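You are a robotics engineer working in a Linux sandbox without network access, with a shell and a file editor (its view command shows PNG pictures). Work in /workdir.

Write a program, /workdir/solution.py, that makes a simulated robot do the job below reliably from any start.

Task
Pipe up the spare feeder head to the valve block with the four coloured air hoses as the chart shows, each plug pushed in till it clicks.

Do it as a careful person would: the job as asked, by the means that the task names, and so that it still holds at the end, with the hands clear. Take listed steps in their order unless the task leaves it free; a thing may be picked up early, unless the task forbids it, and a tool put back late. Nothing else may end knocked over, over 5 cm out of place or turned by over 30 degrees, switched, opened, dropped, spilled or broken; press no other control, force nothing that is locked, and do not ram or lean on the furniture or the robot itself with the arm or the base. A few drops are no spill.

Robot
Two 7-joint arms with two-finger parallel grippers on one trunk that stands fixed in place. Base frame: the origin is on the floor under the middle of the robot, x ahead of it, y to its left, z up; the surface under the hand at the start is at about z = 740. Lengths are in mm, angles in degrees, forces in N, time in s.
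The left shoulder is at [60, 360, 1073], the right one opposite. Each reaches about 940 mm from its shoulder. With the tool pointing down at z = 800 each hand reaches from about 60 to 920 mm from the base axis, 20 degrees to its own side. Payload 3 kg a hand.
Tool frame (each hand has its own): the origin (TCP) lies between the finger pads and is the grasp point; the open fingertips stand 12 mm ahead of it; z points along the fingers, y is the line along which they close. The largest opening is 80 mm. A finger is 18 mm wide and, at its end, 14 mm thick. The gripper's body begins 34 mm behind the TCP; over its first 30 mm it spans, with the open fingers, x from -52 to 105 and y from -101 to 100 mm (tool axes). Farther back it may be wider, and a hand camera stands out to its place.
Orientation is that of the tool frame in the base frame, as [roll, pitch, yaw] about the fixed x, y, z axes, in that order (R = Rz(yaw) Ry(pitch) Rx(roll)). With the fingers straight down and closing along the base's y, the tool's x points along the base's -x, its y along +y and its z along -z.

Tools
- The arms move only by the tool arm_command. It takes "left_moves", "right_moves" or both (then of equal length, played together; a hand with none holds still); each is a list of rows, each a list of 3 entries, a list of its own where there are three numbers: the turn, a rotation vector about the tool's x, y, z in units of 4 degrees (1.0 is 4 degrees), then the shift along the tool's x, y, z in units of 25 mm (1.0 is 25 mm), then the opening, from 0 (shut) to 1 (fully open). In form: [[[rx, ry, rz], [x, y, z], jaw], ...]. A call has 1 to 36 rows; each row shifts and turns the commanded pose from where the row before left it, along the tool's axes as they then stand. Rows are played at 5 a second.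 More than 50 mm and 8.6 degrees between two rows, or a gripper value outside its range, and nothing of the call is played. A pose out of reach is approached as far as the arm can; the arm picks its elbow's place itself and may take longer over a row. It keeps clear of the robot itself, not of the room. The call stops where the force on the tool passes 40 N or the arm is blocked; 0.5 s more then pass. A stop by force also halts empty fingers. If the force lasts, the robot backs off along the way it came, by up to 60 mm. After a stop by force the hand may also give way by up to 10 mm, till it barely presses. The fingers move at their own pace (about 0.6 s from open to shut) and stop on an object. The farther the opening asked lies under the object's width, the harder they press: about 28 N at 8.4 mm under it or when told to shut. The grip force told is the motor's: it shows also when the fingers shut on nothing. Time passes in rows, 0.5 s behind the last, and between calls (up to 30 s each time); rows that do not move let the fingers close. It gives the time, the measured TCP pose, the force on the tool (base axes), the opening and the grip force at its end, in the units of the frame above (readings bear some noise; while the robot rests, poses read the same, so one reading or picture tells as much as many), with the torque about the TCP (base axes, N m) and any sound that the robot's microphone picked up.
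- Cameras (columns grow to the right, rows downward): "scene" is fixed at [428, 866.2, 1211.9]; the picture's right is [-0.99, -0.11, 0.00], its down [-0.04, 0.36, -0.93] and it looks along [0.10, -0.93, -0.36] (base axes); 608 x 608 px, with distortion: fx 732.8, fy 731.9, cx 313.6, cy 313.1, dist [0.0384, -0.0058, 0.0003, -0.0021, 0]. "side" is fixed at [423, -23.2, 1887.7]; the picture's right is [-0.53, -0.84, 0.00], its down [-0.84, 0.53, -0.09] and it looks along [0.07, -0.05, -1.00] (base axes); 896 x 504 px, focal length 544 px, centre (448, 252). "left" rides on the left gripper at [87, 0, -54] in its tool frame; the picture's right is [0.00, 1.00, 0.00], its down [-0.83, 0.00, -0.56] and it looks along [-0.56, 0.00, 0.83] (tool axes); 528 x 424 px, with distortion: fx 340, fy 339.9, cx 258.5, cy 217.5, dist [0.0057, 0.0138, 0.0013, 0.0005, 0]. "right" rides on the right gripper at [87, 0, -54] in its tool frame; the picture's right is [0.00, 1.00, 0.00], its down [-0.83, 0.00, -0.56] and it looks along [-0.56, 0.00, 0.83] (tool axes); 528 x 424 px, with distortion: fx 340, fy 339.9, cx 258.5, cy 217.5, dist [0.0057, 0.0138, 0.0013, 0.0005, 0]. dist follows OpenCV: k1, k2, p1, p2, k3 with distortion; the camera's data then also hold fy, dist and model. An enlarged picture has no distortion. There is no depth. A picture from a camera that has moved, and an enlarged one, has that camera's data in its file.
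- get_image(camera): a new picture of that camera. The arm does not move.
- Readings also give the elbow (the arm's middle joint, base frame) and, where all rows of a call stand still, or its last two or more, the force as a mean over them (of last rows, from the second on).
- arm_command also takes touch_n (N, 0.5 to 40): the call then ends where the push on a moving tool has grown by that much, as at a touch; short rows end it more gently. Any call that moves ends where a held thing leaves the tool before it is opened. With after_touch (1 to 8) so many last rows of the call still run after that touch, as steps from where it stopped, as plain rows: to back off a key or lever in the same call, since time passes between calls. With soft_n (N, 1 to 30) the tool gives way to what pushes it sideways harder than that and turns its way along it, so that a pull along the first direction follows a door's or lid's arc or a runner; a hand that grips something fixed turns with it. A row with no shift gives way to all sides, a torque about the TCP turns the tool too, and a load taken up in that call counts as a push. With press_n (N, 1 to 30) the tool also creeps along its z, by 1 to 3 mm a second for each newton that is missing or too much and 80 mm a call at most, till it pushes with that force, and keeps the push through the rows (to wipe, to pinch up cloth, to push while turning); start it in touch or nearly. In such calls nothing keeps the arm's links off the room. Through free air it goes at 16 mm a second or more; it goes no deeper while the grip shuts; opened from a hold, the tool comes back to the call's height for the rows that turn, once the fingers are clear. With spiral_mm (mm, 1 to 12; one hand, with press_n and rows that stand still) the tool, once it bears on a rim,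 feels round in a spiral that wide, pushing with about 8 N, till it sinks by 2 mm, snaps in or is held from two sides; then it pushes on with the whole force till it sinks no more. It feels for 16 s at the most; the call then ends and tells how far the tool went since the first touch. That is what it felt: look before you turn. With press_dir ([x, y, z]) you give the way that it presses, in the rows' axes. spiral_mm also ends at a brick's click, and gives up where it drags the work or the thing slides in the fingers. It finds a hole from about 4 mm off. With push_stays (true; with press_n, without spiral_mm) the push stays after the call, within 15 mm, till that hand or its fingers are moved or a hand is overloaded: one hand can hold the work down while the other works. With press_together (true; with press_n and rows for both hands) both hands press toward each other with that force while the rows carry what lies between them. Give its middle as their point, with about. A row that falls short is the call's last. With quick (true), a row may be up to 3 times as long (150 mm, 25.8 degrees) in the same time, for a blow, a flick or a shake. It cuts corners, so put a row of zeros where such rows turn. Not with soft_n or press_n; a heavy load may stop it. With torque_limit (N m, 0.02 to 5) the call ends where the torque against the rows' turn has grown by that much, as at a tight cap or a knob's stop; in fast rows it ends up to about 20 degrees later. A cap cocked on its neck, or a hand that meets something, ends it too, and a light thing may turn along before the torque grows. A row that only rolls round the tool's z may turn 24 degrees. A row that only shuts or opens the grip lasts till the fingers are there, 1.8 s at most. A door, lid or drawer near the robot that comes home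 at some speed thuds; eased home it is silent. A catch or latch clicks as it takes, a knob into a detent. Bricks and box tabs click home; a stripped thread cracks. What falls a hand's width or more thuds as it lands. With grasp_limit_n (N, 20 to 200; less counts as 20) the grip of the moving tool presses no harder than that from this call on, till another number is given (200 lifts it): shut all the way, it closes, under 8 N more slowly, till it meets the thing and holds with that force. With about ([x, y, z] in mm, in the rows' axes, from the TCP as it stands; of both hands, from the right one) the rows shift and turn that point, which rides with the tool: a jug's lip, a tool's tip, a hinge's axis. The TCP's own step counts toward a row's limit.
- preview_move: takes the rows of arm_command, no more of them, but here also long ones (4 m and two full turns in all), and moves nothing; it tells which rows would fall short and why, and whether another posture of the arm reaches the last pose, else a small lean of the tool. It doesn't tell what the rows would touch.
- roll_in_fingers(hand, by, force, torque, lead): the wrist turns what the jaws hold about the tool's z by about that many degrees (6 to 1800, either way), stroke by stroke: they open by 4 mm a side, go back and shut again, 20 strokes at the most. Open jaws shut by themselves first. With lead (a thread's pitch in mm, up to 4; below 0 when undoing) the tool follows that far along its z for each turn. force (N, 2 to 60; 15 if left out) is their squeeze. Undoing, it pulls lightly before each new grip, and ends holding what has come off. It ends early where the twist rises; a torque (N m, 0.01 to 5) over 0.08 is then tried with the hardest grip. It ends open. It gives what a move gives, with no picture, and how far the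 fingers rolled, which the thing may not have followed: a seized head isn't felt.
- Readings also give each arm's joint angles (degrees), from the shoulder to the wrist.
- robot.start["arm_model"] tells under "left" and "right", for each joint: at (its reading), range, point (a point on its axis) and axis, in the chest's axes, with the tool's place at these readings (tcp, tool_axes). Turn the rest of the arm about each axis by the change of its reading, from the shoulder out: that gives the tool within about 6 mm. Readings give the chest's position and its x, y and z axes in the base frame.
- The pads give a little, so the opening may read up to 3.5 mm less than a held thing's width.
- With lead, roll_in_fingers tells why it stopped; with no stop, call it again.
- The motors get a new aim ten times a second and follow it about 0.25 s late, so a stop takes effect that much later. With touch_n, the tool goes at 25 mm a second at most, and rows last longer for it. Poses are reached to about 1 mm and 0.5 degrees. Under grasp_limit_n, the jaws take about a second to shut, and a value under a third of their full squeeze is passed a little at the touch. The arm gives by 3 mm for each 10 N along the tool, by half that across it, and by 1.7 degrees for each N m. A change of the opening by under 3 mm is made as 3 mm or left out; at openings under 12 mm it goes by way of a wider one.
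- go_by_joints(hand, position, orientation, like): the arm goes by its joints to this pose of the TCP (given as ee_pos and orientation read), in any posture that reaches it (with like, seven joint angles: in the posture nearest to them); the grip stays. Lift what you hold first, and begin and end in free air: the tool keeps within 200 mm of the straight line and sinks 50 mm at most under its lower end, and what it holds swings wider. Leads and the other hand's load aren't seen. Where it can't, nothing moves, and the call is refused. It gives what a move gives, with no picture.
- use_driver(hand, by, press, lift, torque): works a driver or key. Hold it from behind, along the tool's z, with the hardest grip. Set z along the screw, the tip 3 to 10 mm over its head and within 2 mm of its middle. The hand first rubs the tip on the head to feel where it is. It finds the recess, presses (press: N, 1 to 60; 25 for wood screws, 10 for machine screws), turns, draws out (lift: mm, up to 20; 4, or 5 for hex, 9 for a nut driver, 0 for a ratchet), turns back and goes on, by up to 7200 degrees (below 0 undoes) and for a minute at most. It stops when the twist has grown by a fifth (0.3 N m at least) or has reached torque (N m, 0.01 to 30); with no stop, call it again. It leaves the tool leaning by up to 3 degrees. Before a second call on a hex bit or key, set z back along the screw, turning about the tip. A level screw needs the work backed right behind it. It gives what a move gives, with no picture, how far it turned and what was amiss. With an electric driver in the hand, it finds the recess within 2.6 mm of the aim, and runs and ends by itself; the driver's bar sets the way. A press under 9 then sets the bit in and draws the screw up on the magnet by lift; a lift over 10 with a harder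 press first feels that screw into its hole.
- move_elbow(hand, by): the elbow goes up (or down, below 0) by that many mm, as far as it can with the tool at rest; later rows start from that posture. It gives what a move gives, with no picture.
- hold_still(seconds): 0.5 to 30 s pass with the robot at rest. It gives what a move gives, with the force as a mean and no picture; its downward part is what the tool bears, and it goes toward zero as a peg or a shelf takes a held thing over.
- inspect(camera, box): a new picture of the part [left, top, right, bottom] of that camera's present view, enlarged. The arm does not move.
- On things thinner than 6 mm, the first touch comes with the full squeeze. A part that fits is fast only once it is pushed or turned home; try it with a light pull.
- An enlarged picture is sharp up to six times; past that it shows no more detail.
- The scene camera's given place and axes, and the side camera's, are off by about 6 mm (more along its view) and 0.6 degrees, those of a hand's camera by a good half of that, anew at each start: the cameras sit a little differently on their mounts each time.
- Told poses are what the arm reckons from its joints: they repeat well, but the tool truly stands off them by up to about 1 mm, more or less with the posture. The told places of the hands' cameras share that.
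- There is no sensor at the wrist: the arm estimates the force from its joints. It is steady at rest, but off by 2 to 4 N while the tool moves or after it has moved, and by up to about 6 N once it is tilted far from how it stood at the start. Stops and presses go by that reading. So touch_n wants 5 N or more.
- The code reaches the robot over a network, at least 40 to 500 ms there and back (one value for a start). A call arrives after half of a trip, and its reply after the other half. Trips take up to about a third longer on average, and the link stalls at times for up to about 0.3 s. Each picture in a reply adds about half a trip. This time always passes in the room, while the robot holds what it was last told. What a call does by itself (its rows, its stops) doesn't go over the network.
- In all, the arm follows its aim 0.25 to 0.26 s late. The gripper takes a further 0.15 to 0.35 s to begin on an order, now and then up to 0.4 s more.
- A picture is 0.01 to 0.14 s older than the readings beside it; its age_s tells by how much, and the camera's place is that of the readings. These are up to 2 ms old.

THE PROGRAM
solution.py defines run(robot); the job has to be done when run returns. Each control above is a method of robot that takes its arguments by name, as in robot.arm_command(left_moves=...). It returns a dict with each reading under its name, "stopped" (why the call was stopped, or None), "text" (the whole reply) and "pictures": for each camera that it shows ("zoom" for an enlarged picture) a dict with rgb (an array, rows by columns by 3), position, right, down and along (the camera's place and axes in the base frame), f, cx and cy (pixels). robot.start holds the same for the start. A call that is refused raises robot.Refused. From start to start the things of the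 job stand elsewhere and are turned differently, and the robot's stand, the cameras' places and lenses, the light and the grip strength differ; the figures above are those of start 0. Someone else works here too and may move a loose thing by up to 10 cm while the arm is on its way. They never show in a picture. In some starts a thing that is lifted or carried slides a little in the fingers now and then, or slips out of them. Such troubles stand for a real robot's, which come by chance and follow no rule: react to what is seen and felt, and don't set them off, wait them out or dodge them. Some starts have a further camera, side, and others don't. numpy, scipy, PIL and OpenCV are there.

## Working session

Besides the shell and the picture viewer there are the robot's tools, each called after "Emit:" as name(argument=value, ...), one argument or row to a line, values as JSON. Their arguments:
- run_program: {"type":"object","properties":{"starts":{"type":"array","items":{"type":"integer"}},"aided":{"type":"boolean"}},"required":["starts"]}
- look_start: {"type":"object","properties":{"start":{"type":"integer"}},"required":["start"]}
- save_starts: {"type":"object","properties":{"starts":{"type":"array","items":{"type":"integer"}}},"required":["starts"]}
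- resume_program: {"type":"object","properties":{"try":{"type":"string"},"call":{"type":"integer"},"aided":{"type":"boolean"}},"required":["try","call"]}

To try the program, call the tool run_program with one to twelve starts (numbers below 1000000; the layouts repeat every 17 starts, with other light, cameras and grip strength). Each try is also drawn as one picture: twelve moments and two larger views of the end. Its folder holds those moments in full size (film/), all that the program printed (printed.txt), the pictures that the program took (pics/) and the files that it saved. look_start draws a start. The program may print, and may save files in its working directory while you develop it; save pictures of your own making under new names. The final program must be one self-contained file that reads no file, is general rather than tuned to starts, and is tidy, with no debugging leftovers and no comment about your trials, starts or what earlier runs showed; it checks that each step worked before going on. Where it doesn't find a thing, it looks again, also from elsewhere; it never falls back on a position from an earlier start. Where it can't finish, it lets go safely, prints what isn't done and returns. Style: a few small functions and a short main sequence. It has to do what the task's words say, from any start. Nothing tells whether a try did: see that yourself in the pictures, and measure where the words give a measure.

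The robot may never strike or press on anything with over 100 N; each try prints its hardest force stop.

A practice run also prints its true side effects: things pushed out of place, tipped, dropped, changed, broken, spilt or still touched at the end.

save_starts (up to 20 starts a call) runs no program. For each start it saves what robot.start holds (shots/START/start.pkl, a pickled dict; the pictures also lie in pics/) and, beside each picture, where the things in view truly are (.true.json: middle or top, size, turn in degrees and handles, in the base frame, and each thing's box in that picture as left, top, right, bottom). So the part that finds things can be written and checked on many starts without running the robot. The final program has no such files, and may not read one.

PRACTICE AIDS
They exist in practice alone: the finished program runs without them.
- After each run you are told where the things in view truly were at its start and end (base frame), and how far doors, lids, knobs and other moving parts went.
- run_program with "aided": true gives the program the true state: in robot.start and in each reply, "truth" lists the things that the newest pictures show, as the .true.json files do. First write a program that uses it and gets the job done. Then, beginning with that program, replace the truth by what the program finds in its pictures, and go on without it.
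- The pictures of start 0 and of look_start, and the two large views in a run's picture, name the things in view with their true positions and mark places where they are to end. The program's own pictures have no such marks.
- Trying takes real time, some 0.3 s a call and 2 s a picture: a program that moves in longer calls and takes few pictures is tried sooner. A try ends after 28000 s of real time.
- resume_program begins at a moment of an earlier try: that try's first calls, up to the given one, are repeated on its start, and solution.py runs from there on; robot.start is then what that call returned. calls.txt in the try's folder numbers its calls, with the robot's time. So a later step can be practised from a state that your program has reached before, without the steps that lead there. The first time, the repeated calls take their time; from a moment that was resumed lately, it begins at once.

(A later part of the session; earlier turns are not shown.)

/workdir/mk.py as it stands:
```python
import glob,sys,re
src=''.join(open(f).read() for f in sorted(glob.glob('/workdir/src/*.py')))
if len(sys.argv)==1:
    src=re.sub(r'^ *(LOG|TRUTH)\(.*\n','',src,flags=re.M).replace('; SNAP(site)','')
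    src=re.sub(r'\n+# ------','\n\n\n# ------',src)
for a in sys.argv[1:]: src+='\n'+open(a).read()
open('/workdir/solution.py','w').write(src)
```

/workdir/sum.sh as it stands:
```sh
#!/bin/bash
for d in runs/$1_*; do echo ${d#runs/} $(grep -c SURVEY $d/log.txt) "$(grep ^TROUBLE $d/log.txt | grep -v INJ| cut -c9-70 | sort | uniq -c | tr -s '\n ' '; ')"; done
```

Emit:
run_program(
  starts=[400,401,402,403,404,405,406,407,408,409,410,411],
)

```text
start 400: the program ran to its end; ended at 449 s after 327 calls; force stops 0; side effects: none; picture: runs/037_start400/film.png
truly, at the start (base frame, mm): red air hose middle [622.0, -47.0, 743.0]; red hose plug middle [742.0, -49.0, 747.0], turned -113.0 degrees; red hose plug middle [708.0, -132.0, 747.0], turned -113.0 degrees; blue air hose middle [536.0, 282.0, 743.0]; blue hose plug middle [637.0, 348.0, 747.0], turned -79.0 degrees; blue hose plug middle [654.0, 260.0, 747.0], turned -79.0 degrees; yellow air hose middle [474.0, 166.0, 743.0]; yellow hose plug middle [591.0, 198.0, 747.0], turned -97.0 degrees; yellow hose plug middle [580.0, 108.0, 747.0], turned -97.0 degrees; green air hose middle [693.0, -398.0, 743.0]; green hose plug middle [781.0, -316.0, 747.0], turned -69.0 degrees; green hose plug middle [814.0, -399.0, 747.0], turned -69.0 degrees
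truly, at the end (base frame, mm): red air hose middle [651.0, 69.0, 772.0]; red hose plug middle [705.0, 230.0, 790.0], turned -80.0 degrees; red hose plug middle [756.0, -64.0, 790.0], turned -80.0 degrees; blue air hose middle [631.0, 65.0, 769.0]; blue hose plug middle [713.0, 184.0, 790.0], turned -80.0 degrees; blue hose plug middle [748.0, -18.0, 790.0], turned -80.0 degrees; yellow air hose middle [665.0, -22.0, 774.0]; yellow hose plug middle [721.0, 139.0, 790.0], turned -79.0 degrees; yellow hose plug middle [772.0, -154.0, 790.0], turned -81.0 degrees; green air hose middle [645.0, -24.0, 772.0]; green hose plug middle [729.0, 94.0, 790.0], turned -80.0 degrees; green hose plug middle [764.0, -109.0, 790.0], turned -80.0 degrees; hose chart middle [943.0, 146.0, 913.0], turned -90.0 degrees
All eight plugs are clicked in.

start 401: the program ran to its end; ended at 462 s after 321 calls; force stops 0; side effects: none; picture: runs/037_start401/film.png
truly, at the start (base frame, mm): red air hose middle [499.0, -4.0, 743.0]; red hose plug middle [619.0, -7.0, 747.0], turned -113.0 degrees; red hose plug middle [584.0, -90.0, 747.0], turned -113.0 degrees; blue air hose middle [605.0, 423.0, 743.0]; blue hose plug middle [720.0, 389.0, 747.0], turned -129.0 degrees; blue hose plug middle [664.0, 318.0, 747.0], turned -129.0 degrees; yellow air hose middle [427.0, 31.0, 745.0]; yellow hose plug middle [542.0, 66.0, 747.0], turned -95.0 degrees; yellow hose plug middle [536.0, -22.0, 748.0], turned -96.0 degrees; green air hose middle [354.0, -309.0, 741.0]; green hose plug middle [467.0, -269.0, 747.0], turned -93.0 degrees; green hose plug middle [463.0, -358.0, 747.0], turned -92.0 degrees; hose chart middle [892.0, -43.0, 913.0], turned -84.0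 degrees
truly, at the end (base frame, mm): red air hose middle [587.0, 18.0, 772.0]; red hose plug middle [678.0, 161.0, 790.0], turned -93.0 degrees; red hose plug middle [657.0, -136.0, 790.0], turned -94.0 degrees; blue air hose middle [566.0, 18.0, 772.0]; blue hose plug middle [675.0, 115.0, 790.0], turned -94.0 degrees; blue hose plug middle [661.0, -90.0, 790.0], turned -94.0 degrees; yellow air hose middle [580.0, -74.0, 774.0]; yellow hose plug middle [672.0, 69.0, 790.0], turned -94.0 degrees; yellow hose plug middle [651.0, -228.0, 790.0], turned -94.0 degrees; green air hose middle [560.0, -71.0, 771.0]; green hose plug middle [669.0, 23.0, 790.0], turned -94.0 degrees; green hose plug middle [654.0, -182.0, 790.0], turned -94.0 degrees
All eight plugs are clicked in.

start 402: the program ran to its end; ended at 414 s after 291 calls; force stops 0; side effects: none; picture: runs/037_start402/film.png
truly, at the start (base frame, mm): red air hose middle [478.0, -177.0, 743.0]; red hose plug middle [597.0, -191.0, 747.0], turned -119.0 degrees; red hose plug middle [554.0, -270.0, 747.0], turned -119.0 degrees; blue air hose middle [462.0, 273.0, 743.0]; blue hose plug middle [571.0, 324.0, 747.0], turned -86.0 degrees; blue hose plug middle [576.0, 235.0, 747.0], turned -86.0 degrees; yellow air hose middle [367.0, 61.0, 742.0]; yellow hose plug middle [479.0, 104.0, 747.0], turned -91.0 degrees; yellow hose plug middle [478.0, 15.0, 747.0], turned -91.0 degrees; green air hose middle [334.0, -266.0, 742.0]; green hose plug middle [451.0, -238.0, 747.0], turned -98.0 degrees; green hose plug middle [438.0, -326.0, 747.0], turned -98.0 degrees; hose chart middle [877.0, -8.0, 913.0], turned -93.0 degrees
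truly, at the end (base frame, mm): red air hose middle [559.0, 8.0, 772.0]; red hose plug middle [651.0, 149.0, 790.0], turned -94.0 degrees; red hose plug middle [626.0, -147.0, 790.0], turned -95.0 degrees; blue air hose middle [537.0, 9.0, 772.0]; blue hose plug middle [648.0, 104.0, 790.0], turned -95.0 degrees; blue hose plug middle [630.0, -101.0, 790.0], turned -95.0 degrees; yellow air hose middle [550.0, -84.0, 774.0]; yellow hose plug middle [644.0, 58.0, 790.0], turned -94.0 degrees; yellow hose plug middle [619.0, -239.0, 790.0], turned -95.0 degrees; green air hose middle [530.0, -81.0, 771.0]; green hose plug middle [640.0, 12.0, 790.0], turned -94.0 degrees; green hose plug middle [623.0, -193.0, 790.0], turned -95.0 degrees; hose chart middle [877.0, -8.0, 913.0], turned -93.0 degrees
All eight plugs are clicked in.

start 403: the program ran to its end; ended at 509 s after 318 calls; force stops 1, the hardest at 40 N; side effects: none; picture: runs/037_start403/film.png
truly, at the start (base frame, mm): red air hose middle [502.0, -175.0, 743.0]; red hose plug middle [571.0, -77.0, 747.0], turned -57.0 degrees; red hose plug middle [620.0, -152.0, 747.0], turned -57.0 degrees; blue air hose middle [362.0, 334.0, 743.0]; blue hose plug middle [475.0, 378.0, 747.0], turned -90.0 degrees; blue hose plug middle [474.0, 288.0, 747.0], turned -90.0 degrees; yellow air hose middle [481.0, 146.0, 743.0]; yellow hose plug middle [587.0, 203.0, 747.0], turned -83.0 degrees; yellow hose plug middle [597.0, 114.0, 747.0], turned -83.0 degrees; green air hose middle [593.0, -386.0, 743.0]; green hose plug middle [648.0, -278.0, 747.0], turned -49.0 degrees; green hose plug middle [707.0, -346.0, 747.0], turned -49.0 degrees
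truly, at the end (base frame, mm): red air hose middle [575.0, 56.0, 774.0]; red hose plug middle [618.0, 220.0, 790.0], turned -75.0 degrees; red hose plug middle [690.0, -69.0, 790.0], turned -76.0 degrees; blue air hose middle [555.0, 50.0, 772.0]; blue hose plug middle [629.0, 176.0, 790.0], turned -76.0 degrees; blue hose plug middle [678.0, -24.0, 790.0], turned -76.0 degrees; yellow air hose middle [598.0, -33.0, 772.0]; yellow hose plug middle [640.0, 131.0, 790.0], turned -76.0 degrees; yellow hose plug middle [712.0, -158.0, 790.0], turned -76.0 degrees; green air hose middle [577.0, -38.0, 770.0]; green hose plug middle [651.0, 86.0, 790.0], turned -76.0 degrees; green hose plug middle [701.0, -114.0, 790.0], turned -76.0 degrees; hose chart middle [885.0, -2.0, 913.0], turned -67.0 degrees
All eight plugs are clicked in.

start 404: the program ran to its end; ended at 526 s after 332 calls; force stops 0; side effects: none; picture: runs/037_start404/film.png
truly, at the start (base frame, mm): red air hose middle [642.0, -79.0, 743.0]; red hose plug middle [744.0, -14.0, 747.0], turned -79.0 degrees; red hose plug middle [760.0, -102.0, 747.0], turned -79.0 degrees; blue air hose middle [432.0, 360.0, 743.0]; blue hose plug middle [553.0, 358.0, 747.0], turned -113.0 degrees; blue hose plug middle [518.0, 275.0, 747.0], turned -113.0 degrees; yellow air hose middle [520.0, 7.0, 743.0]; yellow hose plug middle [604.0, 94.0, 747.0], turned -66.0 degrees; yellow hose plug middle [641.0, 12.0, 747.0], turned -66.0 degrees; green air hose middle [587.0, -229.0, 743.0]; green hose plug middle [706.0, -212.0, 747.0], turned -104.0 degrees; green hose plug middle [685.0, -299.0, 747.0], turned -104.0 degrees
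truly, at the end (base frame, mm): red air hose middle [673.0, 47.0, 772.0]; red hose plug middle [725.0, 208.0, 790.0], turned -78.0 degrees; red hose plug middle [780.0, -84.0, 790.0], turned -80.0 degrees; blue air hose middle [652.0, 42.0, 773.0]; blue hose plug middle [733.0, 163.0, 790.0], turned -78.0 degrees; blue hose plug middle [771.0, -39.0, 790.0], turned -80.0 degrees; yellow air hose middle [689.0, -44.0, 774.0]; yellow hose plug middle [742.0, 118.0, 790.0], turned -78.0 degrees; yellow hose plug middle [797.0, -174.0, 790.0], turned -80.0 degrees; green air hose middle [669.0, -46.0, 771.0]; green hose plug middle [750.0, 73.0, 790.0], turned -79.0 degrees; green hose plug middle [788.0, -129.0, 790.0], turned -80.0 degrees
All eight plugs are clicked in.

start 405: the program ran to its end; ended at 464 s after 335 calls; force stops 0; side effects: none; picture: runs/037_start405/film.png
truly, at the start (base frame, mm): red air hose middle [395.0, 2.0, 743.0]; red hose plug middle [481.0, 86.0, 747.0], turned -68.0 degrees; red hose plug middle [515.0, 3.0, 747.0], turned -68.0 degrees; blue air hose middle [448.0, 289.0, 743.0]; blue hose plug middle [495.0, 400.0, 747.0], turned -45.0 degrees; blue hose plug middle [559.0, 337.0, 747.0], turned -45.0 degrees; yellow air hose middle [385.0, 153.0, 744.0]; yellow hose plug middle [445.0, 257.0, 748.0], turned -52.0 degrees; yellow hose plug middle [501.0, 187.0, 747.0], turned -51.0 degrees; green air hose middle [393.0, -233.0, 743.0]; green hose plug middle [478.0, -147.0, 747.0], turned -66.0 degrees; green hose plug middle [514.0, -230.0, 747.0], turned -66.0 degrees; hose chart middle [777.0, 49.0, 913.0], turned -84.0 degrees
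truly, at the end (base frame, mm): red air hose middle [490.0, 132.0, 773.0]; red hose plug middle [557.0, 288.0, 790.0], turned -84.0 degrees; red hose plug middle [584.0, -9.0, 790.0], turned -85.0 degrees; blue air hose middle [469.0, 130.0, 770.0]; blue hose plug middle [561.0, 242.0, 790.0], turned -85.0 degrees; blue hose plug middle [580.0, 37.0, 790.0], turned -85.0 degrees; yellow air hose middle [497.0, 41.0, 775.0]; yellow hose plug middle [565.0, 196.0, 790.0], turned -84.0 degrees; yellow hose plug middle [592.0, -100.0, 790.0], turned -85.0 degrees; green air hose middle [476.0, 40.0, 773.0]; green hose plug middle [569.0, 151.0, 790.0], turned -84.0 degrees; green hose plug middle [588.0, -54.0, 790.0], turned -85.0 degrees; hose chart middle [777.0, 49.0, 913.0], turned -84.0 degrees
All eight plugs are clicked in.

start 406: the program ran to its end; ended at 572 s after 338 calls; force stops 0; side effects: none; picture: runs/037_start406/film.png
truly, at the start (base frame, mm): red air hose middle [473.0, -77.0, 743.0]; red hose plug middle [593.0, -63.0, 747.0], turned -105.0 degrees; red hose plug middle [570.0, -150.0, 747.0], turned -105.0 degrees; blue air hose middle [467.0, 279.0, 743.0]; blue hose plug middle [553.0, 363.0, 747.0], turned -67.0 degrees; blue hose plug middle [588.0, 280.0, 747.0], turned -67.0 degrees; yellow air hose middle [354.0, -9.0, 740.0]; yellow hose plug middle [457.0, 54.0, 747.0], turned -79.0 degrees; yellow hose plug middle [471.0, -34.0, 748.0], turned -80.0 degrees; green air hose middle [629.0, -305.0, 743.0]; green hose plug middle [750.0, -296.0, 747.0], turned -108.0 degrees; green hose plug middle [722.0, -382.0, 747.0], turned -108.0 degrees
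truly, at the end (base frame, mm): red air hose middle [561.0, 58.0, 772.0]; red hose plug middle [607.0, 221.0, 790.0], turned -75.0 degrees; red hose plug middle [674.0, -68.0, 790.0], turned -78.0 degrees; blue air hose middle [542.0, 52.0, 770.0]; blue hose plug middle [617.0, 176.0, 790.0], turned -77.0 degrees; blue hose plug middle [664.0, -24.0, 790.0], turned -77.0 degrees; yellow air hose middle [582.0, -32.0, 774.0]; yellow hose plug middle [628.0, 131.0, 790.0], turned -76.0 degrees; yellow hose plug middle [695.0, -158.0, 790.0], turned -77.0 degrees; green air hose middle [561.0, -36.0, 772.0]; green hose plug middle [638.0, 87.0, 790.0], turned -77.0 degrees; green hose plug middle [685.0, -114.0, 790.0], turned -77.0 degrees
All eight plugs are clicked in.

start 407: the program ran to its end; ended at 564 s after 377 calls; force stops 0; side effects: none; picture: runs/037_start407/film.png
truly, at the start (base frame, mm): red air hose middle [540.0, 20.0, 743.0]; red hose plug middle [660.0, 8.0, 747.0], turned -118.0 degrees; red hose plug middle [618.0, -72.0, 747.0], turned -118.0 degrees; blue air hose middle [601.0, 272.0, 743.0]; blue hose plug middle [672.0, 369.0, 747.0], turned -58.0 degrees; blue hose plug middle [720.0, 292.0, 747.0], turned -58.0 degrees; yellow air hose middle [410.0, 52.0, 744.0]; yellow hose plug middle [489.0, 141.0, 747.0], turned -63.0 degrees; yellow hose plug middle [531.0, 61.0, 748.0], turned -64.0 degrees; green air hose middle [419.0, -296.0, 743.0]; green hose plug middle [504.0, -211.0, 747.0], turned -67.0 degrees; green hose plug middle [539.0, -294.0, 747.0], turned -67.0 degrees; hose chart middle [870.0, -116.0, 913.0], turned -91.0 degrees
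truly, at the end (base frame, mm): red air hose middle [583.0, 71.0, 772.0]; red hose plug middle [675.0, 214.0, 790.0], turned -94.0 degrees; red hose plug middle [652.0, -83.0, 790.0], turned -95.0 degrees; blue air hose middle [562.0, 72.0, 769.0]; blue hose plug middle [672.0, 168.0, 790.0], turned -95.0 degrees; blue hose plug middle [656.0, -37.0, 790.0], turned -95.0 degrees; yellow air hose middle [575.0, -20.0, 774.0]; yellow hose plug middle [668.0, 122.0, 790.0], turned -94.0 degrees; yellow hose plug middle [645.0, -175.0, 790.0], turned -95.0 degrees; green air hose middle [554.0, -18.0, 772.0]; green hose plug middle [664.0, 76.0, 790.0], turned -94.0 degrees; green hose plug middle [648.0, -129.0, 790.0], turned -94.0 degrees; hose chart middle [870.0, -116.0, 913.0], turned -91.0 degrees
All eight plugs are clicked in.

start 408: the program ran to its end; ended at 601 s after 335 calls; force stops 0; side effects: none; picture: runs/037_start408/film.png
truly, at the start (base frame, mm): red air hose middle [479.0, -89.0, 743.0]; red hose plug middle [600.0, -83.0, 747.0], turned -109.0 degrees; red hose plug middle [570.0, -168.0, 747.0], turned -109.0 degrees; blue air hose middle [529.0, 296.0, 743.0]; blue hose plug middle [636.0, 241.0, 747.0], turned -139.0 degrees; blue hose plug middle [568.0, 182.0, 747.0], turned -139.0 degrees; yellow air hose middle [460.0, 47.0, 743.0]; yellow hose plug middle [579.0, 62.0, 747.0], turned -105.0 degrees; yellow hose plug middle [556.0, -25.0, 747.0], turned -105.0 degrees; green air hose middle [392.0, -398.0, 743.0]; green hose plug middle [494.0, -334.0, 747.0], turned -80.0 degrees; green hose plug middle [510.0, -422.0, 747.0], turned -80.0 degrees; hose chart middle [866.0, -223.0, 913.0], turned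 -117.0 degrees
truly, at the end (base frame, mm): red air hose middle [584.0, 5.0, 772.0]; red hose plug middle [694.0, 134.0, 790.0], turned -101.0 degrees; red hose plug middle [633.0, -157.0, 790.0], turned -102.0 degrees; blue air hose middle [564.0, 9.0, 770.0]; blue hose plug middle [684.0, 90.0, 790.0], turned -102.0 degrees; blue hose plug middle [642.0, -112.0, 790.0], turned -102.0 degrees; yellow air hose middle [564.0, -85.0, 774.0]; yellow hose plug middle [675.0, 44.0, 790.0], turned -100.0 degrees; yellow hose plug middle [614.0, -247.0, 790.0], turned -102.0 degrees; green air hose middle [544.0, -80.0, 773.0]; green hose plug middle [666.0, -1.0, 790.0], turned -102.0 degrees; green hose plug middle [623.0, -202.0, 790.0], turned -102.0 degrees; hose chart middle [866.0, -223.0, 913.0], turned -117.0 degrees
All eight plugs are clicked in.

start 409: the program ran to its end; ended at 638 s after 390 calls; force stops 1, the hardest at 40 N; side effects: none; picture: runs/037_start409/film.png
truly, at the start (base frame, mm): red air hose middle [378.0, -35.0, 743.0]; red hose plug middle [497.0, -47.0, 747.0], turned -118.0 degrees; red hose plug middle [455.0, -127.0, 747.0], turned -118.0 degrees; blue air hose middle [288.0, 437.0, 743.0]; blue hose plug middle [408.0, 424.0, 747.0], turned -118.0 degrees; blue hose plug middle [365.0, 345.0, 747.0], turned -118.0 degrees; yellow air hose middle [305.0, 257.0, 743.0]; yellow hose plug middle [425.0, 250.0, 747.0], turned -115.0 degrees; yellow hose plug middle [387.0, 168.0, 747.0], turned -115.0 degrees; green air hose middle [382.0, -312.0, 743.0]; green hose plug middle [451.0, -214.0, 747.0], turned -57.0 degrees; green hose plug middle [500.0, -289.0, 747.0], turned -57.0 degrees;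 hose chart middle [802.0, 13.0, 913.0], turned -97.0 degrees
truly, at the end (base frame, mm): red air hose middle [474.0, 137.0, 776.0]; red hose plug middle [549.0, 290.0, 790.0], turned -86.0 degrees; red hose plug middle [562.0, -7.0, 790.0], turned -88.0 degrees; blue air hose middle [456.0, 136.0, 765.0]; blue hose plug middle [551.0, 244.0, 790.0], turned -87.0 degrees; blue hose plug middle [560.0, 39.0, 790.0], turned -88.0 degrees; yellow air hose middle [477.0, 46.0, 777.0]; yellow hose plug middle [553.0, 198.0, 790.0], turned -86.0 degrees; yellow hose plug middle [566.0, -99.0, 790.0], turned -89.0 degrees; green air hose middle [456.0, 47.0, 776.0]; green hose plug middle [555.0, 152.0, 790.0], turned -87.0 degrees; green hose plug middle [564.0, -53.0, 790.0], turned -88.0 degrees; hose chart middle [802.0, 13.0, 913.0], turned -97.0 degrees
All eight plugs are clicked in.

start 410: the program ran to its end; ended at 540 s after 370 calls; force stops 0; side effects: none; picture: runs/037_start410/film.png
truly, at the start (base frame, mm): red air hose middle [479.0, 154.0, 743.0]; red hose plug middle [595.0, 184.0, 747.0], turned -98.0 degrees; red hose plug middle [585.0, 95.0, 747.0], turned -97.0 degrees; blue air hose middle [448.0, 527.0, 743.0]; blue hose plug middle [569.0, 527.0, 747.0], turned -112.0 degrees; blue hose plug middle [535.0, 444.0, 747.0], turned -112.0 degrees; yellow air hose middle [367.0, 209.0, 744.0]; yellow hose plug middle [474.0, 280.0, 747.0], turned -75.0 degrees; yellow hose plug middle [483.0, 171.0, 748.0], turned -85.0 degrees; green air hose middle [542.0, -97.0, 743.0]; green hose plug middle [659.0, -72.0, 747.0], turned -100.0 degrees; green hose plug middle [644.0, -161.0, 747.0], turned -100.0 degrees
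truly, at the end (base frame, mm): red air hose middle [536.0, 188.0, 774.0]; red hose plug middle [587.0, 350.0, 790.0], turned -78.0 degrees; red hose plug middle [645.0, 59.0, 790.0], turned -80.0 degrees; blue air hose middle [516.0, 182.0, 774.0]; blue hose plug middle [596.0, 305.0, 790.0], turned -78.0 degrees; blue hose plug middle [636.0, 103.0, 790.0], turned -79.0 degrees; yellow air hose middle [554.0, 98.0, 776.0]; yellow hose plug middle [605.0, 260.0, 790.0], turned -78.0 degrees; yellow hose plug middle [664.0, -32.0, 790.0], turned -80.0 degrees; green air hose middle [533.0, 95.0, 773.0]; green hose plug middle [614.0, 215.0, 790.0], turned -78.0 degrees; green hose plug middle [654.0, 13.0, 790.0], turned -79.0 degrees
All eight plugs are clicked in.

start 411: the program ran to its end; ended at 537 s after 333 calls; force stops 0; side effects: none; picture: runs/037_start411/film.png
truly, at the start (base frame, mm): red air hose middle [475.0, -28.0, 743.0]; red hose plug middle [595.0, -27.0, 747.0], turned -111.0 degrees; red hose plug middle [562.0, -110.0, 747.0], turned -111.0 degrees; blue air hose middle [313.0, 415.0, 741.0]; blue hose plug middle [433.0, 413.0, 747.0], turned -112.0 degrees; blue hose plug middle [399.0, 331.0, 747.0], turned -112.0 degrees; yellow air hose middle [486.0, 221.0, 743.0]; yellow hose plug middle [568.0, 309.0, 747.0], turned -65.0 degrees; yellow hose plug middle [606.0, 228.0, 747.0], turned -65.0 degrees; green air hose middle [584.0, -181.0, 743.0]; green hose plug middle [698.0, -145.0, 747.0], turned -94.0 degrees; green hose plug middle [692.0, -234.0, 747.0], turned -94.0 degrees; hose chart middle [910.0, 37.0, 913.0], turned -94.0 degrees
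truly, at the end (base frame, mm): red air hose middle [560.0, 147.0, 774.0]; red hose plug middle [619.0, 306.0, 790.0], turned -81.0 degrees; red hose plug middle [661.0, 11.0, 790.0], turned -82.0 degrees; blue air hose middle [539.0, 143.0, 771.0]; blue hose plug middle [626.0, 261.0, 790.0], turned -82.0 degrees; blue hose plug middle [655.0, 57.0, 790.0], turned -82.0 degrees; yellow air hose middle [574.0, 56.0, 771.0]; yellow hose plug middle [632.0, 215.0, 790.0], turned -81.0 degrees; yellow hose plug middle [675.0, -80.0, 790.0], turned -82.0 degrees; green air hose middle [553.0, 54.0, 769.0]; green hose plug middle [639.0, 170.0, 790.0], turned -82.0 degrees; green hose plug middle [668.0, -34.0, 790.0], turned -82.0 degrees; hose chart middle [910.0, 37.0, 913.0], turned -94.0 degrees
All eight plugs are clicked in.
```

```bash
cd /workdir; ls runs/037_start409; cat runs/037_start409/printed.txt; grep -vE "arm_command$|get_image$|inspect$|preview_move$" runs/037_start409/calls.txt runs/037_start403/calls.txt | head; for r in runs/0{27,33,34}_*; do n=$(grep -c "stopped" $r/log.txt); echo -n "$(basename $r):$(grep -o 'stops so far: [0-9]*' $r/log.txt | tail -1 | cut -c15-) "; done; echo; grep -h "40 N" runs/027_*/log.txt | grep -v "^# [0-9]* [0-9.]* . [0-9]*  .*\['stops so far[^,]*, the hardest at 40 N'\]$" | cut -c1-330 | head
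```

```text
calls.txt
film
film.png
pics
printed.txt
solution.py
All eight plugs are clicked in.
runs/037_start409/calls.txt:25 38.7 s go_by_joints
runs/037_start409/calls.txt:248 412.2 s go_by_joints
runs/037_start409/calls.txt:328 542.0 s go_by_joints
runs/037_start403/calls.txt:171 271.4 s go_by_joints
runs/037_start403/calls.txt:235 374.2 s go_by_joints
027_start100: 027_start102: 027_start103: 027_start105: 027_start106: 027_start108: 027_start109: 027_start110: 027_start111: 027_start112: 027_start113: 027_start114: 033_start113: 033_start202: 033_start217: 033_start223: 033_start230: 033_start232: 033_start254: 033_start259: 033_start277: 033_start279: 033_start285: 033_start290: 034_start306: 034_start307: 034_start308: 034_start309: 034_start310: 034_start311: 034_start312: 034_start313: 034_start314: 034_start316: 034_start320: 034_start322: 
```

View /workdir/runs/037_start409/film.png

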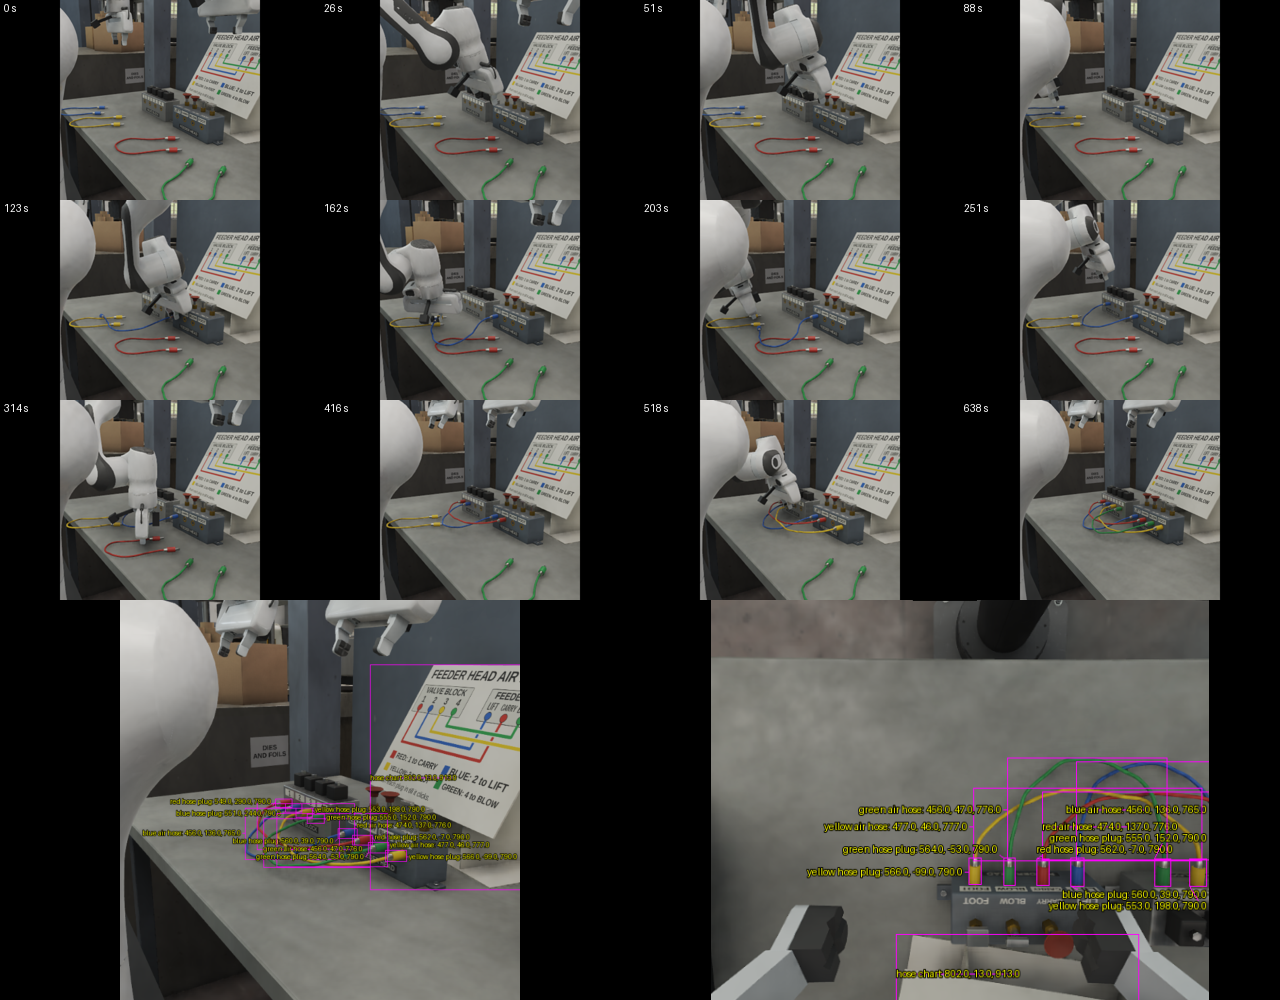

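```bash
cd /workdir && python3 mk.py wrap.py
```

```text
(no output)
```

Emit:
run_program(
  starts=[403,409],
)

```text
start 403: the program ran to its end; ended at 505 s after 316 calls; force stops 0; side effects: none; picture: runs/038_start403/film.png
truly, at the start (base frame, mm): red air hose middle [502.0, -175.0, 743.0]; red hose plug middle [571.0, -77.0, 747.0], turned -57.0 degrees; red hose plug middle [620.0, -152.0, 747.0], turned -57.0 degrees; blue air hose middle [362.0, 334.0, 743.0]; blue hose plug middle [475.0, 378.0, 747.0], turned -90.0 degrees; blue hose plug middle [474.0, 288.0, 747.0], turned -90.0 degrees; yellow air hose middle [481.0, 146.0, 743.0]; yellow hose plug middle [587.0, 203.0, 747.0], turned -83.0 degrees; yellow hose plug middle [597.0, 114.0, 747.0], turned -83.0 degrees; green air hose middle [593.0, -386.0, 743.0]; green hose plug middle [648.0, -278.0, 747.0], turned -49.0 degrees; green hose plug middle [707.0, -346.0, 747.0], turned -49.0 degrees
truly, at the end (base frame, mm): red air hose middle [574.0, 56.0, 774.0]; red hose plug middle [618.0, 220.0, 790.0], turned -75.0 degrees; red hose plug middle [690.0, -69.0, 790.0], turned -77.0 degrees; blue air hose middle [555.0, 50.0, 772.0]; blue hose plug middle [629.0, 176.0, 790.0], turned -76.0 degrees; blue hose plug middle [678.0, -24.0, 790.0], turned -76.0 degrees; yellow air hose middle [598.0, -33.0, 773.0]; yellow hose plug middle [640.0, 131.0, 790.0], turned -76.0 degrees; yellow hose plug middle [712.0, -158.0, 790.0], turned -76.0 degrees; green air hose middle [577.0, -37.0, 770.0]; green hose plug middle [651.0, 86.0, 790.0], turned -76.0 degrees; green hose plug middle [701.0, -114.0, 790.0], turned -76.0 degrees; hose chart middle [885.0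, -2.0, 913.0], turned -67.0 degrees
All eight plugs are clicked in.

start 409: the program ran to its end; ended at 552 s after 338 calls; force stops 0; side effects: none; picture: runs/038_start409/film.png
truly, at the start (base frame, mm): red air hose middle [378.0, -35.0, 743.0]; red hose plug middle [497.0, -47.0, 747.0], turned -118.0 degrees; red hose plug middle [455.0, -127.0, 747.0], turned -118.0 degrees; blue air hose middle [288.0, 437.0, 743.0]; blue hose plug middle [408.0, 424.0, 747.0], turned -118.0 degrees; blue hose plug middle [365.0, 345.0, 747.0], turned -118.0 degrees; yellow air hose middle [305.0, 257.0, 743.0]; yellow hose plug middle [425.0, 250.0, 747.0], turned -115.0 degrees; yellow hose plug middle [387.0, 168.0, 747.0], turned -115.0 degrees; green air hose middle [382.0, -312.0, 743.0]; green hose plug middle [451.0, -214.0, 747.0], turned -57.0 degrees; green hose plug middle [500.0, -289.0, 747.0], turned -57.0 degrees; hose chart middle [802.0, 13.0, 913.0], turned -97.0 degrees
truly, at the end (base frame, mm): red air hose middle [475.0, 138.0, 772.0]; red hose plug middle [549.0, 290.0, 790.0], turned -87.0 degrees; red hose plug middle [562.0, -7.0, 790.0], turned -89.0 degrees; blue air hose middle [454.0, 136.0, 769.0]; blue hose plug middle [551.0, 244.0, 790.0], turned -88.0 degrees; blue hose plug middle [560.0, 39.0, 790.0], turned -88.0 degrees; yellow air hose middle [478.0, 46.0, 774.0]; yellow hose plug middle [553.0, 198.0, 790.0], turned -86.0 degrees; yellow hose plug middle [566.0, -99.0, 790.0], turned -88.0 degrees; green air hose middle [457.0, 46.0, 772.0]; green hose plug middle [555.0, 152.0, 790.0], turned -87.0 degrees; green hose plug middle [564.0, -53.0, 790.0], turned -88.0 degrees; hose chart middle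 [802.0, 13.0, 913.0], turned -97.0 degrees
All eight plugs are clicked in.
```

```bash
cd /workdir && python3 mk.py; ./sum.sh 038; for r in runs/038_*; do grep -n -m1 -B8 -A6 "stops so far" $r/log.txt | cut -c1-300; done; cat clicks.py | head -20; python3 clicks.py 038
```

```text
038_start403 11 
038_start409 12  1 the left hand did not arrive (out of reach);
import sys,glob,re,collections
gaps=collections.defaultdict(list)
for pat in sys.argv[1:]:
  for f in sorted(glob.glob(f'runs/{pat}_*/log.txt')):
    L=open(f).read().splitlines(); cur=None; cam=None
    for l in L:
        if l.startswith(('CONNECT','PUSH HOME')):
            w=l.replace('PUSH HOME','PUSH').split(); cur=dict(c=w[1],side=int(w[2]),click=False,sp=0,push=0,kind=w[0])
        elif cur and l.startswith('   spiral'): cur['sp']+=1; cur['click']|='True' in l
        elif cur and l.startswith('   push'): cur['push']+=1; cur['click']|='True' in l
        elif 'inspect' in l: cam=1 if 'left' in l else -1
        elif cur and cur['sp'] and l.startswith('   socket '+cur['c']) and cam==cur['side']:
            g=float(l.split()[2]); gaps[cur['click']].append(g)
            if not cur['click'] or g>0.9 or cur['sp']>1 or cur['push']>6: print(f[5:-8],cur,l)
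            cur=None
for k,v in gaps.items(): print(k,len(v),sorted(collections.Counter(v).items()))
True 16 [(-1.6, 1), (-1.4, 3), (-1.2, 3), (-1.0, 1), (-0.8, 3), (-0.6, 4), (-0.4, 1)]
```

```bash
cd /workdir && cat > seq.py <<'E'
import sys,re
for r in sys.argv[1:]:
    print(r); L=[l.split() for l in open(f'runs/{r}/calls.txt') if l[0].isdigit()]
    s='';t0=0;start=1;pat=''
    for l in L:
        n,t,k=int(l[0]),float(l[1]),l[3]; d=t-t0;t0=t
        c={'get_image':'G','inspect':'I','preview_move':'p','go_by_joints':'J'}.get(k)
        s+=c or f' {d:.1f}'; pat+=c or 'm'
        if pat.endswith('GGII'): print(start,s); s='';start=n+1
E
python3 seq.py 037_start409 037_start403
```

```text
037_start409
1 p 1.8Gp 1.9G 3.6 2.4p 3.7Gp 3.6Gp 2.9Gp 2.5Gp 2.2G 4.0J 1.4p 3.5Gp 3.4Gp 2.4Gp 2.6Gp 2.2G 4.0p 3.8G 4.0 2.8 2.5GGII
53  3.3p 3.9GI 2.0GI 1.7 2.9 1.6 6.4 1.6GI 1.9 10.2 1.4 1.4 1.5 1.3 1.4 1.4 1.6 1.6 1.6 1.2 2.7 2.5GGII
86  3.3p 4.0GI 2.3GI 1.5 3.0 1.6 8.0 2.0 1.8 1.6 1.6 2.0 2.0 1.4 3.0 2.6GGII
111  3.4p 3.6GI 1.9GI 1.5 3.0 1.6 2.8 1.8 1.5 1.6 1.4 3.5 2.6GGII
133  3.1p 3.7GI 1.9GI 1.6 3.0 1.6 4.8 1.6GI 2.0 4.4 1.0 1.6 1.7 1.1 3.5 2.6GGII
160  3.4p 2.9 2.0 3.1 1.6 3.2 1.7 1.6 1.6 1.4 1.9 3.2 2.7GGII
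178  3.2p 2.8 1.9 2.0 2.0 3.0 1.6 3.0 1.8 1.5 1.7 1.3 3.2 2.5GGII
197  3.2 2.0 2.0p 2.6GI 1.9GI 1.6 3.0 1.6 6.2 1.6GI 1.9 4.8 1.0 1.5 1.6 1.2 3.5 2.6GGII
226  3.2p 3.8GI 2.0GI 1.5 3.1 1.5 5.0 1.6GI 2.0 4.6 1.0 1.4 1.7 1.2 2.5J 1.5 2.5GGII
255  3.1p 3.3GI 1.9GI 1.5 3.0 1.5 6.0 1.6GI 1.9 4.8 0.9 1.6 1.6 1.2 2.5 2.6GGII
282  3.2p 3.2 2.0 3.0 1.1 1.4 4.2 1.8 1.6 1.6 1.4 2.7 2.6GGII
300  3.2p 3.6GI 1.9GI 1.5 2.9 1.6 4.8 1.6GI 1.9 4.0 1.3 1.4 1.4 1.4 1.3 1.4 1.7 1.6 1.5 1.2 3.2J 1.4 2.5 2.0 2.0GGII
337  3.0p 4.2GI 1.9GI 1.7 3.0 1.5 6.8 1.6GI 2.0 4.4 1.0 1.6 1.5 1.2 2.7 2.6GGII
364  3.0p 3.5GI 1.9GI 1.6 2.9 1.6 4.9 1.6GI 1.8 4.2 1.0 1.6 1.5 1.4 2.6 2.6GGII
037_start403
1 p 1.8Gp 2.1G 3.0 3.0p 3.6Gp 3.4Gp 2.4Gp 2.6Gp 2.2G 4.0p 3.6Gp 3.4Gp 2.5Gp 2.7Gp 2.2G 4.0p 3.8G 4.0 2.5 2.6GGII
51  3.5p 3.1GI 2.0GI 1.6 3.0 1.6 4.0 1.8 1.6 1.6 1.4 3.2 2.6GGII
73  3.5p 3.6GI 1.9GI 1.6 3.0 1.6 3.8 1.8 1.6 1.6 1.4 3.8 2.6GGII
95  3.2p 3.2GI 1.9GI 1.5 3.1 1.6 6.7 1.6GI 2.0 5.3 0.9 1.6 1.6 1.3 2.6 2.6GGII
122  3.4p 3.6GI 2.0GI 1.8 3.0 1.5 4.8 1.6GI 1.9 4.7 1.0 1.8 1.6 1.2 3.2 2.6GGII
149  3.2p 2.8GI 2.0GI 1.6 3.2 1.6 5.8 1.6GI 1.9 5.1 0.9 1.7 1.6 1.2 3.6J 1.4 2.6GGII
178  3.2p 3.6GI 2.0GI 1.5 3.1 1.6 4.7 1.6GI 1.9 5.0 1.0 1.5 1.6 1.2 2.7 2.6GGII
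205  3.1 2.0 2.0p 2.6GI 1.9GI 1.6 2.9 1.7 6.7 1.6GI 2.0 5.2 1.0 1.4 1.6 1.2 3.0 2.6GGII
234  3.1J 1.4p 3.4GI 1.9GI 1.5 3.0 1.6 4.7 1.7GI 1.9 4.4 1.0 1.7 1.5 1.2 3.4 2.7GGII
263  3.1p 4.2 1.9 2.0GI 2.0GI 1.6 3.0 1.6 6.6 1.6GI 2.0 5.1 1.0 1.6 1.6 1.1 2.6 2.6GGII
292  3.0p 3.6GI 1.9GI 1.5 3.0 1.7 4.7 1.6GI 1.9 4.6 1.0 1.8 1.6 1.2 3.4 2.6GGII
```

```bash
cd /workdir && cat > solution.py <<'E'
def run(robot):
    print(robot.start['stopped'], [l for l in robot.start['text'].splitlines() if 'joint' not in l and 'elbow' not in l and 'chest' not in l and 'torque' not in l])
E
```

```text
(no output)
```

Emit:
resume_program(
  try="037_start409",
  call=110,
)

```text
start 409: the program ran to its end; ended at 182 s after 0 calls; force stops 0; side effects: none; picture: runs/039_start409/film.png
truly, at the start (base frame, mm): red air hose middle [378.0, -35.0, 743.0]; red hose plug middle [497.0, -47.0, 747.0], turned -118.0 degrees; red hose plug middle [455.0, -127.0, 747.0], turned -118.0 degrees; blue air hose middle [288.0, 437.0, 743.0]; blue hose plug middle [408.0, 424.0, 747.0], turned -118.0 degrees; blue hose plug middle [365.0, 345.0, 747.0], turned -118.0 degrees; yellow air hose middle [305.0, 257.0, 743.0]; yellow hose plug middle [425.0, 250.0, 747.0], turned -115.0 degrees; yellow hose plug middle [387.0, 168.0, 747.0], turned -115.0 degrees; green air hose middle [382.0, -312.0, 743.0]; green hose plug middle [451.0, -214.0, 747.0], turned -57.0 degrees; green hose plug middle [500.0, -289.0, 747.0], turned -57.0 degrees; hose chart middle [802.0, 13.0, 913.0], turned -97.0 degrees
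truly, at the end (base frame, mm): red air hose middle [378.0, -35.0, 743.0]; red hose plug middle [497.0, -47.0, 747.0], turned -118.0 degrees; red hose plug middle [455.0, -127.0, 747.0], turned -118.0 degrees; blue air hose middle [409.0, 4.0, 759.0]; blue hose plug middle [377.0, 126.0, 748.0], turned -17.0 degrees; blue hose plug middle [560.0, 38.0, 790.0], turned -87.0 degrees; yellow air hose middle [306.0, 256.0, 743.0]; yellow hose plug middle [428.0, 246.0, 748.0], turned -114.0 degrees; yellow hose plug middle [387.0, 168.0, 748.0], turned -115.0 degrees; green air hose middle [382.0, -312.0, 743.0]; green hose plug middle [451.0, -214.0, 747.0], turned -57.0 degrees; green hose plug middle [500.0, -289.0, 747.0], turned -57.0 degrees; hose chart middle [802.0, 13.0, 913.0], turned -97.0 degrees
None ['3.35 times; it has an f, cx and cy of its own']
```

Emit:
resume_program(
  try="037_start403",
  call=204,
)

```text
start 403: the program ran to its end; ended at 320 s after 0 calls; force stops 1, the hardest at 40 N; side effects: none; picture: runs/040_start403/film.png
truly, at the start (base frame, mm): red air hose middle [502.0, -175.0, 743.0]; red hose plug middle [571.0, -77.0, 747.0], turned -57.0 degrees; red hose plug middle [620.0, -152.0, 747.0], turned -57.0 degrees; blue air hose middle [362.0, 334.0, 743.0]; blue hose plug middle [475.0, 378.0, 747.0], turned -90.0 degrees; blue hose plug middle [474.0, 288.0, 747.0], turned -90.0 degrees; yellow air hose middle [481.0, 146.0, 743.0]; yellow hose plug middle [587.0, 203.0, 747.0], turned -83.0 degrees; yellow hose plug middle [597.0, 114.0, 747.0], turned -83.0 degrees; green air hose middle [593.0, -386.0, 743.0]; green hose plug middle [648.0, -278.0, 747.0], turned -49.0 degrees; green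 hose plug middle [707.0, -346.0, 747.0], turned -49.0 degrees
truly, at the end (base frame, mm): red air hose middle [574.0, 56.0, 776.0]; red hose plug middle [618.0, 220.0, 790.0], turned -76.0 degrees; red hose plug middle [690.0, -69.0, 790.0], turned -76.0 degrees; blue air hose middle [362.0, 334.0, 743.0]; blue hose plug middle [475.0, 378.0, 747.0], turned -90.0 degrees; blue hose plug middle [474.0, 288.0, 747.0], turned -90.0 degrees; yellow air hose middle [597.0, -33.0, 774.0]; yellow hose plug middle [640.0, 131.0, 790.0], turned -76.0 degrees; yellow hose plug middle [712.0, -158.0, 790.0], turned -76.0 degrees; green air hose middle [593.0, -386.0, 743.0]; green hose plug middle [648.0, -278.0, 747.0], turned -49.0 degrees; green hose plug middle [707.0, -346.0, 747.0], turned -49.0 degrees; hose chart middle [885.0, -2.0, 913.0], turned -67.0 degrees
None ['3.30 times; it has an f, cx and cy of its own']
```

Emit:
resume_program(
  try="037_start409",
  call=287,
)

```text
start 409: the program ran to its end; ended at 474 s after 0 calls; force stops 1, the hardest at 40 N; side effects: ah yellow hose a is still touched; picture: runs/041_start409/film.png
truly, at the start (base frame, mm): red air hose middle [378.0, -35.0, 743.0]; red hose plug middle [497.0, -47.0, 747.0], turned -118.0 degrees; red hose plug middle [455.0, -127.0, 747.0], turned -118.0 degrees; blue air hose middle [288.0, 437.0, 743.0]; blue hose plug middle [408.0, 424.0, 747.0], turned -118.0 degrees; blue hose plug middle [365.0, 345.0, 747.0], turned -118.0 degrees; yellow air hose middle [305.0, 257.0, 743.0]; yellow hose plug middle [425.0, 250.0, 747.0], turned -115.0 degrees; yellow hose plug middle [387.0, 168.0, 747.0], turned -115.0 degrees; green air hose middle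 [382.0, -312.0, 743.0]; green hose plug middle [451.0, -214.0, 747.0], turned -57.0 degrees; green hose plug middle [500.0, -289.0, 747.0], turned -57.0 degrees; hose chart middle [802.0, 13.0, 913.0], turned -97.0 degrees
truly, at the end (base frame, mm): red air hose middle [473.0, 137.0, 777.0]; red hose plug middle [549.0, 290.0, 790.0], turned -87.0 degrees; red hose plug middle [562.0, -7.0, 790.0], turned -88.0 degrees; blue air hose middle [455.0, 136.0, 765.0]; blue hose plug middle [551.0, 244.0, 790.0], turned -87.0 degrees; blue hose plug middle [560.0, 39.0, 790.0], turned -88.0 degrees; yellow air hose middle [410.0, -56.0, 756.0]; yellow hose plug middle [394.0, 108.0, 747.0], turned -13.0 degrees; yellow hose plug middle [566.0, -99.0, 790.0], turned -88.0 degrees; green air hose middle [382.0, -312.0, 743.0]; green hose plug middle [451.0, -214.0, 747.0], turned -57.0 degrees; green hose plug middle [500.0, -289.0, 747.0], turned -57.0 degrees; hose chart middle [802.0, 13.0, 913.0], turned -97.0 degrees
stopped in row 1 (right hand): the force on the tool passed its limit at 40 N (the readings are from after the stop); the commanded pose is now the measured one ['time: 473.8', 'left_ee_pos: [345.8, 565.9, 1109.6]', 'left_orientation: [179.9, -10.1, -177.7]', 'left_contact_force: [0.6, -0.3, 0.7]', 'left_mean force: [0.57, -0.46, 0.79]', 'left_opening: 25.2', 'left_finger_force: 0.1', 'right_ee_pos: [384.4, 76.4, 752.4]', 'right_orientation: [179.9, -0.1, -103.2]', 'right_contact_force: [-1.4, 1.5, 1.3]', 'right_mean force: [-2.64, -0.07, 4.49]', 'right_opening: 11.5', 'right_finger_force: 2.4', 'stops so far: 1, the hardest at 40 N', 'stopped in row 1 (right hand): the force on the tool passed its limit at 40 N (the readings are from after the stop);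 the commanded pose is now the measured one']
```

Emit:
resume_program(
  try="037_start403",
  call=138,
)

```text
start 403: the program ran to its end; ended at 216 s after 0 calls; force stops 0; side effects: ah yellow hose a is still touched; picture: runs/042_start403/film.png
truly, at the start (base frame, mm): red air hose middle [502.0, -175.0, 743.0]; red hose plug middle [571.0, -77.0, 747.0], turned -57.0 degrees; red hose plug middle [620.0, -152.0, 747.0], turned -57.0 degrees; blue air hose middle [362.0, 334.0, 743.0]; blue hose plug middle [475.0, 378.0, 747.0], turned -90.0 degrees; blue hose plug middle [474.0, 288.0, 747.0], turned -90.0 degrees; yellow air hose middle [481.0, 146.0, 743.0]; yellow hose plug middle [587.0, 203.0, 747.0], turned -83.0 degrees; yellow hose plug middle [597.0, 114.0, 747.0], turned -83.0 degrees; green air hose middle [593.0, -386.0, 743.0]; green hose plug middle [648.0, -278.0, 747.0], turned -49.0 degrees; green hose plug middle [707.0, -346.0, 747.0], turned -49.0 degrees
truly, at the end (base frame, mm): red air hose middle [484.0, -206.0, 743.0]; red hose plug middle [526.0, -83.0, 748.0], turned -44.0 degrees; red hose plug middle [621.0, -201.0, 747.0], turned -68.0 degrees; blue air hose middle [362.0, 334.0, 743.0]; blue hose plug middle [475.0, 378.0, 747.0], turned -90.0 degrees; blue hose plug middle [474.0, 288.0, 747.0], turned -90.0 degrees; yellow air hose middle [597.0, -33.0, 775.0]; yellow hose plug middle [640.0, 131.0, 790.0], turned -76.0 degrees; yellow hose plug middle [712.0, -158.0, 790.0], turned -76.0 degrees; green air hose middle [593.0, -386.0, 743.0]; green hose plug middle [648.0, -278.0, 747.0], turned -49.0 degrees; green hose plug middle [707.0, -346.0, 747.0], turned -49.0 degrees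; hose chart middle [885.0, -2.0, 913.0], turned -67.0 degrees
stopped in row 5 (right hand): it sank and bears again, or is held from two sides; the commanded pose is now the measured one ['time: 215.9', 'left_ee_pos: [364.2, 450.8, 1107.8]', 'left_orientation: [-179.7, -10.1, -166.2]', 'left_contact_force: [1.7, -1.1, -1.7]', 'left_mean force: [1.68, -1.4, -2.46]', 'left_opening: 24.8', 'left_finger_force: 0.0', 'right_ee_pos: [631.9, 129.5, 797.2]', 'right_orientation: [-179.4, 18.8, -165.9]', 'right_contact_force: [2.5, -0.3, -1.8]', 'right_mean force: [-7.45, -4.16, 0.27]', 'right_opening: 13.5', 'right_finger_force: 36.5', 'the right tool went since the first touch: [11.6, 2.7, 0.5]', 'heard: snap', 'stopped in row 5 (right hand): it sank and bears again, or is held from two sides; the commanded pose is now the measured one']
```

Emit:
resume_program(
  try="037_start403",
  call=165,
)

```text
start 403: the program ran to its end; ended at 260 s after 0 calls; force stops 1, the hardest at 40 N; side effects: ah red hose a is still touched; picture: runs/043_start403/film.png
truly, at the start (base frame, mm): red air hose middle [502.0, -175.0, 743.0]; red hose plug middle [571.0, -77.0, 747.0], turned -57.0 degrees; red hose plug middle [620.0, -152.0, 747.0], turned -57.0 degrees; blue air hose middle [362.0, 334.0, 743.0]; blue hose plug middle [475.0, 378.0, 747.0], turned -90.0 degrees; blue hose plug middle [474.0, 288.0, 747.0], turned -90.0 degrees; yellow air hose middle [481.0, 146.0, 743.0]; yellow hose plug middle [587.0, 203.0, 747.0], turned -83.0 degrees; yellow hose plug middle [597.0, 114.0, 747.0], turned -83.0 degrees; green air hose middle [593.0, -386.0, 743.0]; green hose plug middle [648.0, -278.0, 747.0], turned -49.0 degrees; green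 hose plug middle [707.0, -346.0, 747.0], turned -49.0 degrees
truly, at the end (base frame, mm): red air hose middle [477.0, 139.0, 757.0]; red hose plug middle [618.0, 221.0, 790.0], turned -76.0 degrees; red hose plug middle [508.0, -19.0, 748.0], turned -149.0 degrees; blue air hose middle [362.0, 334.0, 743.0]; blue hose plug middle [475.0, 378.0, 747.0], turned -90.0 degrees; blue hose plug middle [474.0, 288.0, 747.0], turned -90.0 degrees; yellow air hose middle [597.0, -33.0, 775.0]; yellow hose plug middle [640.0, 131.0, 790.0], turned -76.0 degrees; yellow hose plug middle [712.0, -158.0, 790.0], turned -76.0 degrees; green air hose middle [593.0, -386.0, 743.0]; green hose plug middle [648.0, -278.0, 747.0], turned -49.0 degrees; green hose plug middle [707.0, -346.0, 747.0], turned -49.0 degrees; hose chart middle [885.0, -2.0, 913.0], turned -67.0 degrees
stopped in row 5 (right hand): it sank and bears again, or is held from two sides; the commanded pose is now the measured one ['time: 260.2', 'left_ee_pos: [364.3, 450.7, 1107.6]', 'left_orientation: [-179.8, -10.2, -166.4]', 'left_contact_force: [2.7, -1.4, -2.1]', 'left_mean force: [2.34, -1.07, -2.19]', 'left_opening: 25.0', 'left_finger_force: 0.0', 'right_ee_pos: [609.7, 219.0, 797.3]', 'right_orientation: [-179.0, 15.8, -166.2]', 'right_contact_force: [1.5, -0.1, -1.7]', 'right_mean force: [-9.85, -4.91, 0.24]', 'right_opening: 13.7', 'right_finger_force: 36.5', 'the right tool went since the first touch: [12.0, 3.0, -0.3]', 'heard: snap', 'stops so far: 1, the hardest at 40 N', 'stopped in row 5 (right hand): it sank and bears again, or is held from two sides; the commanded pose is now the measured one']
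```

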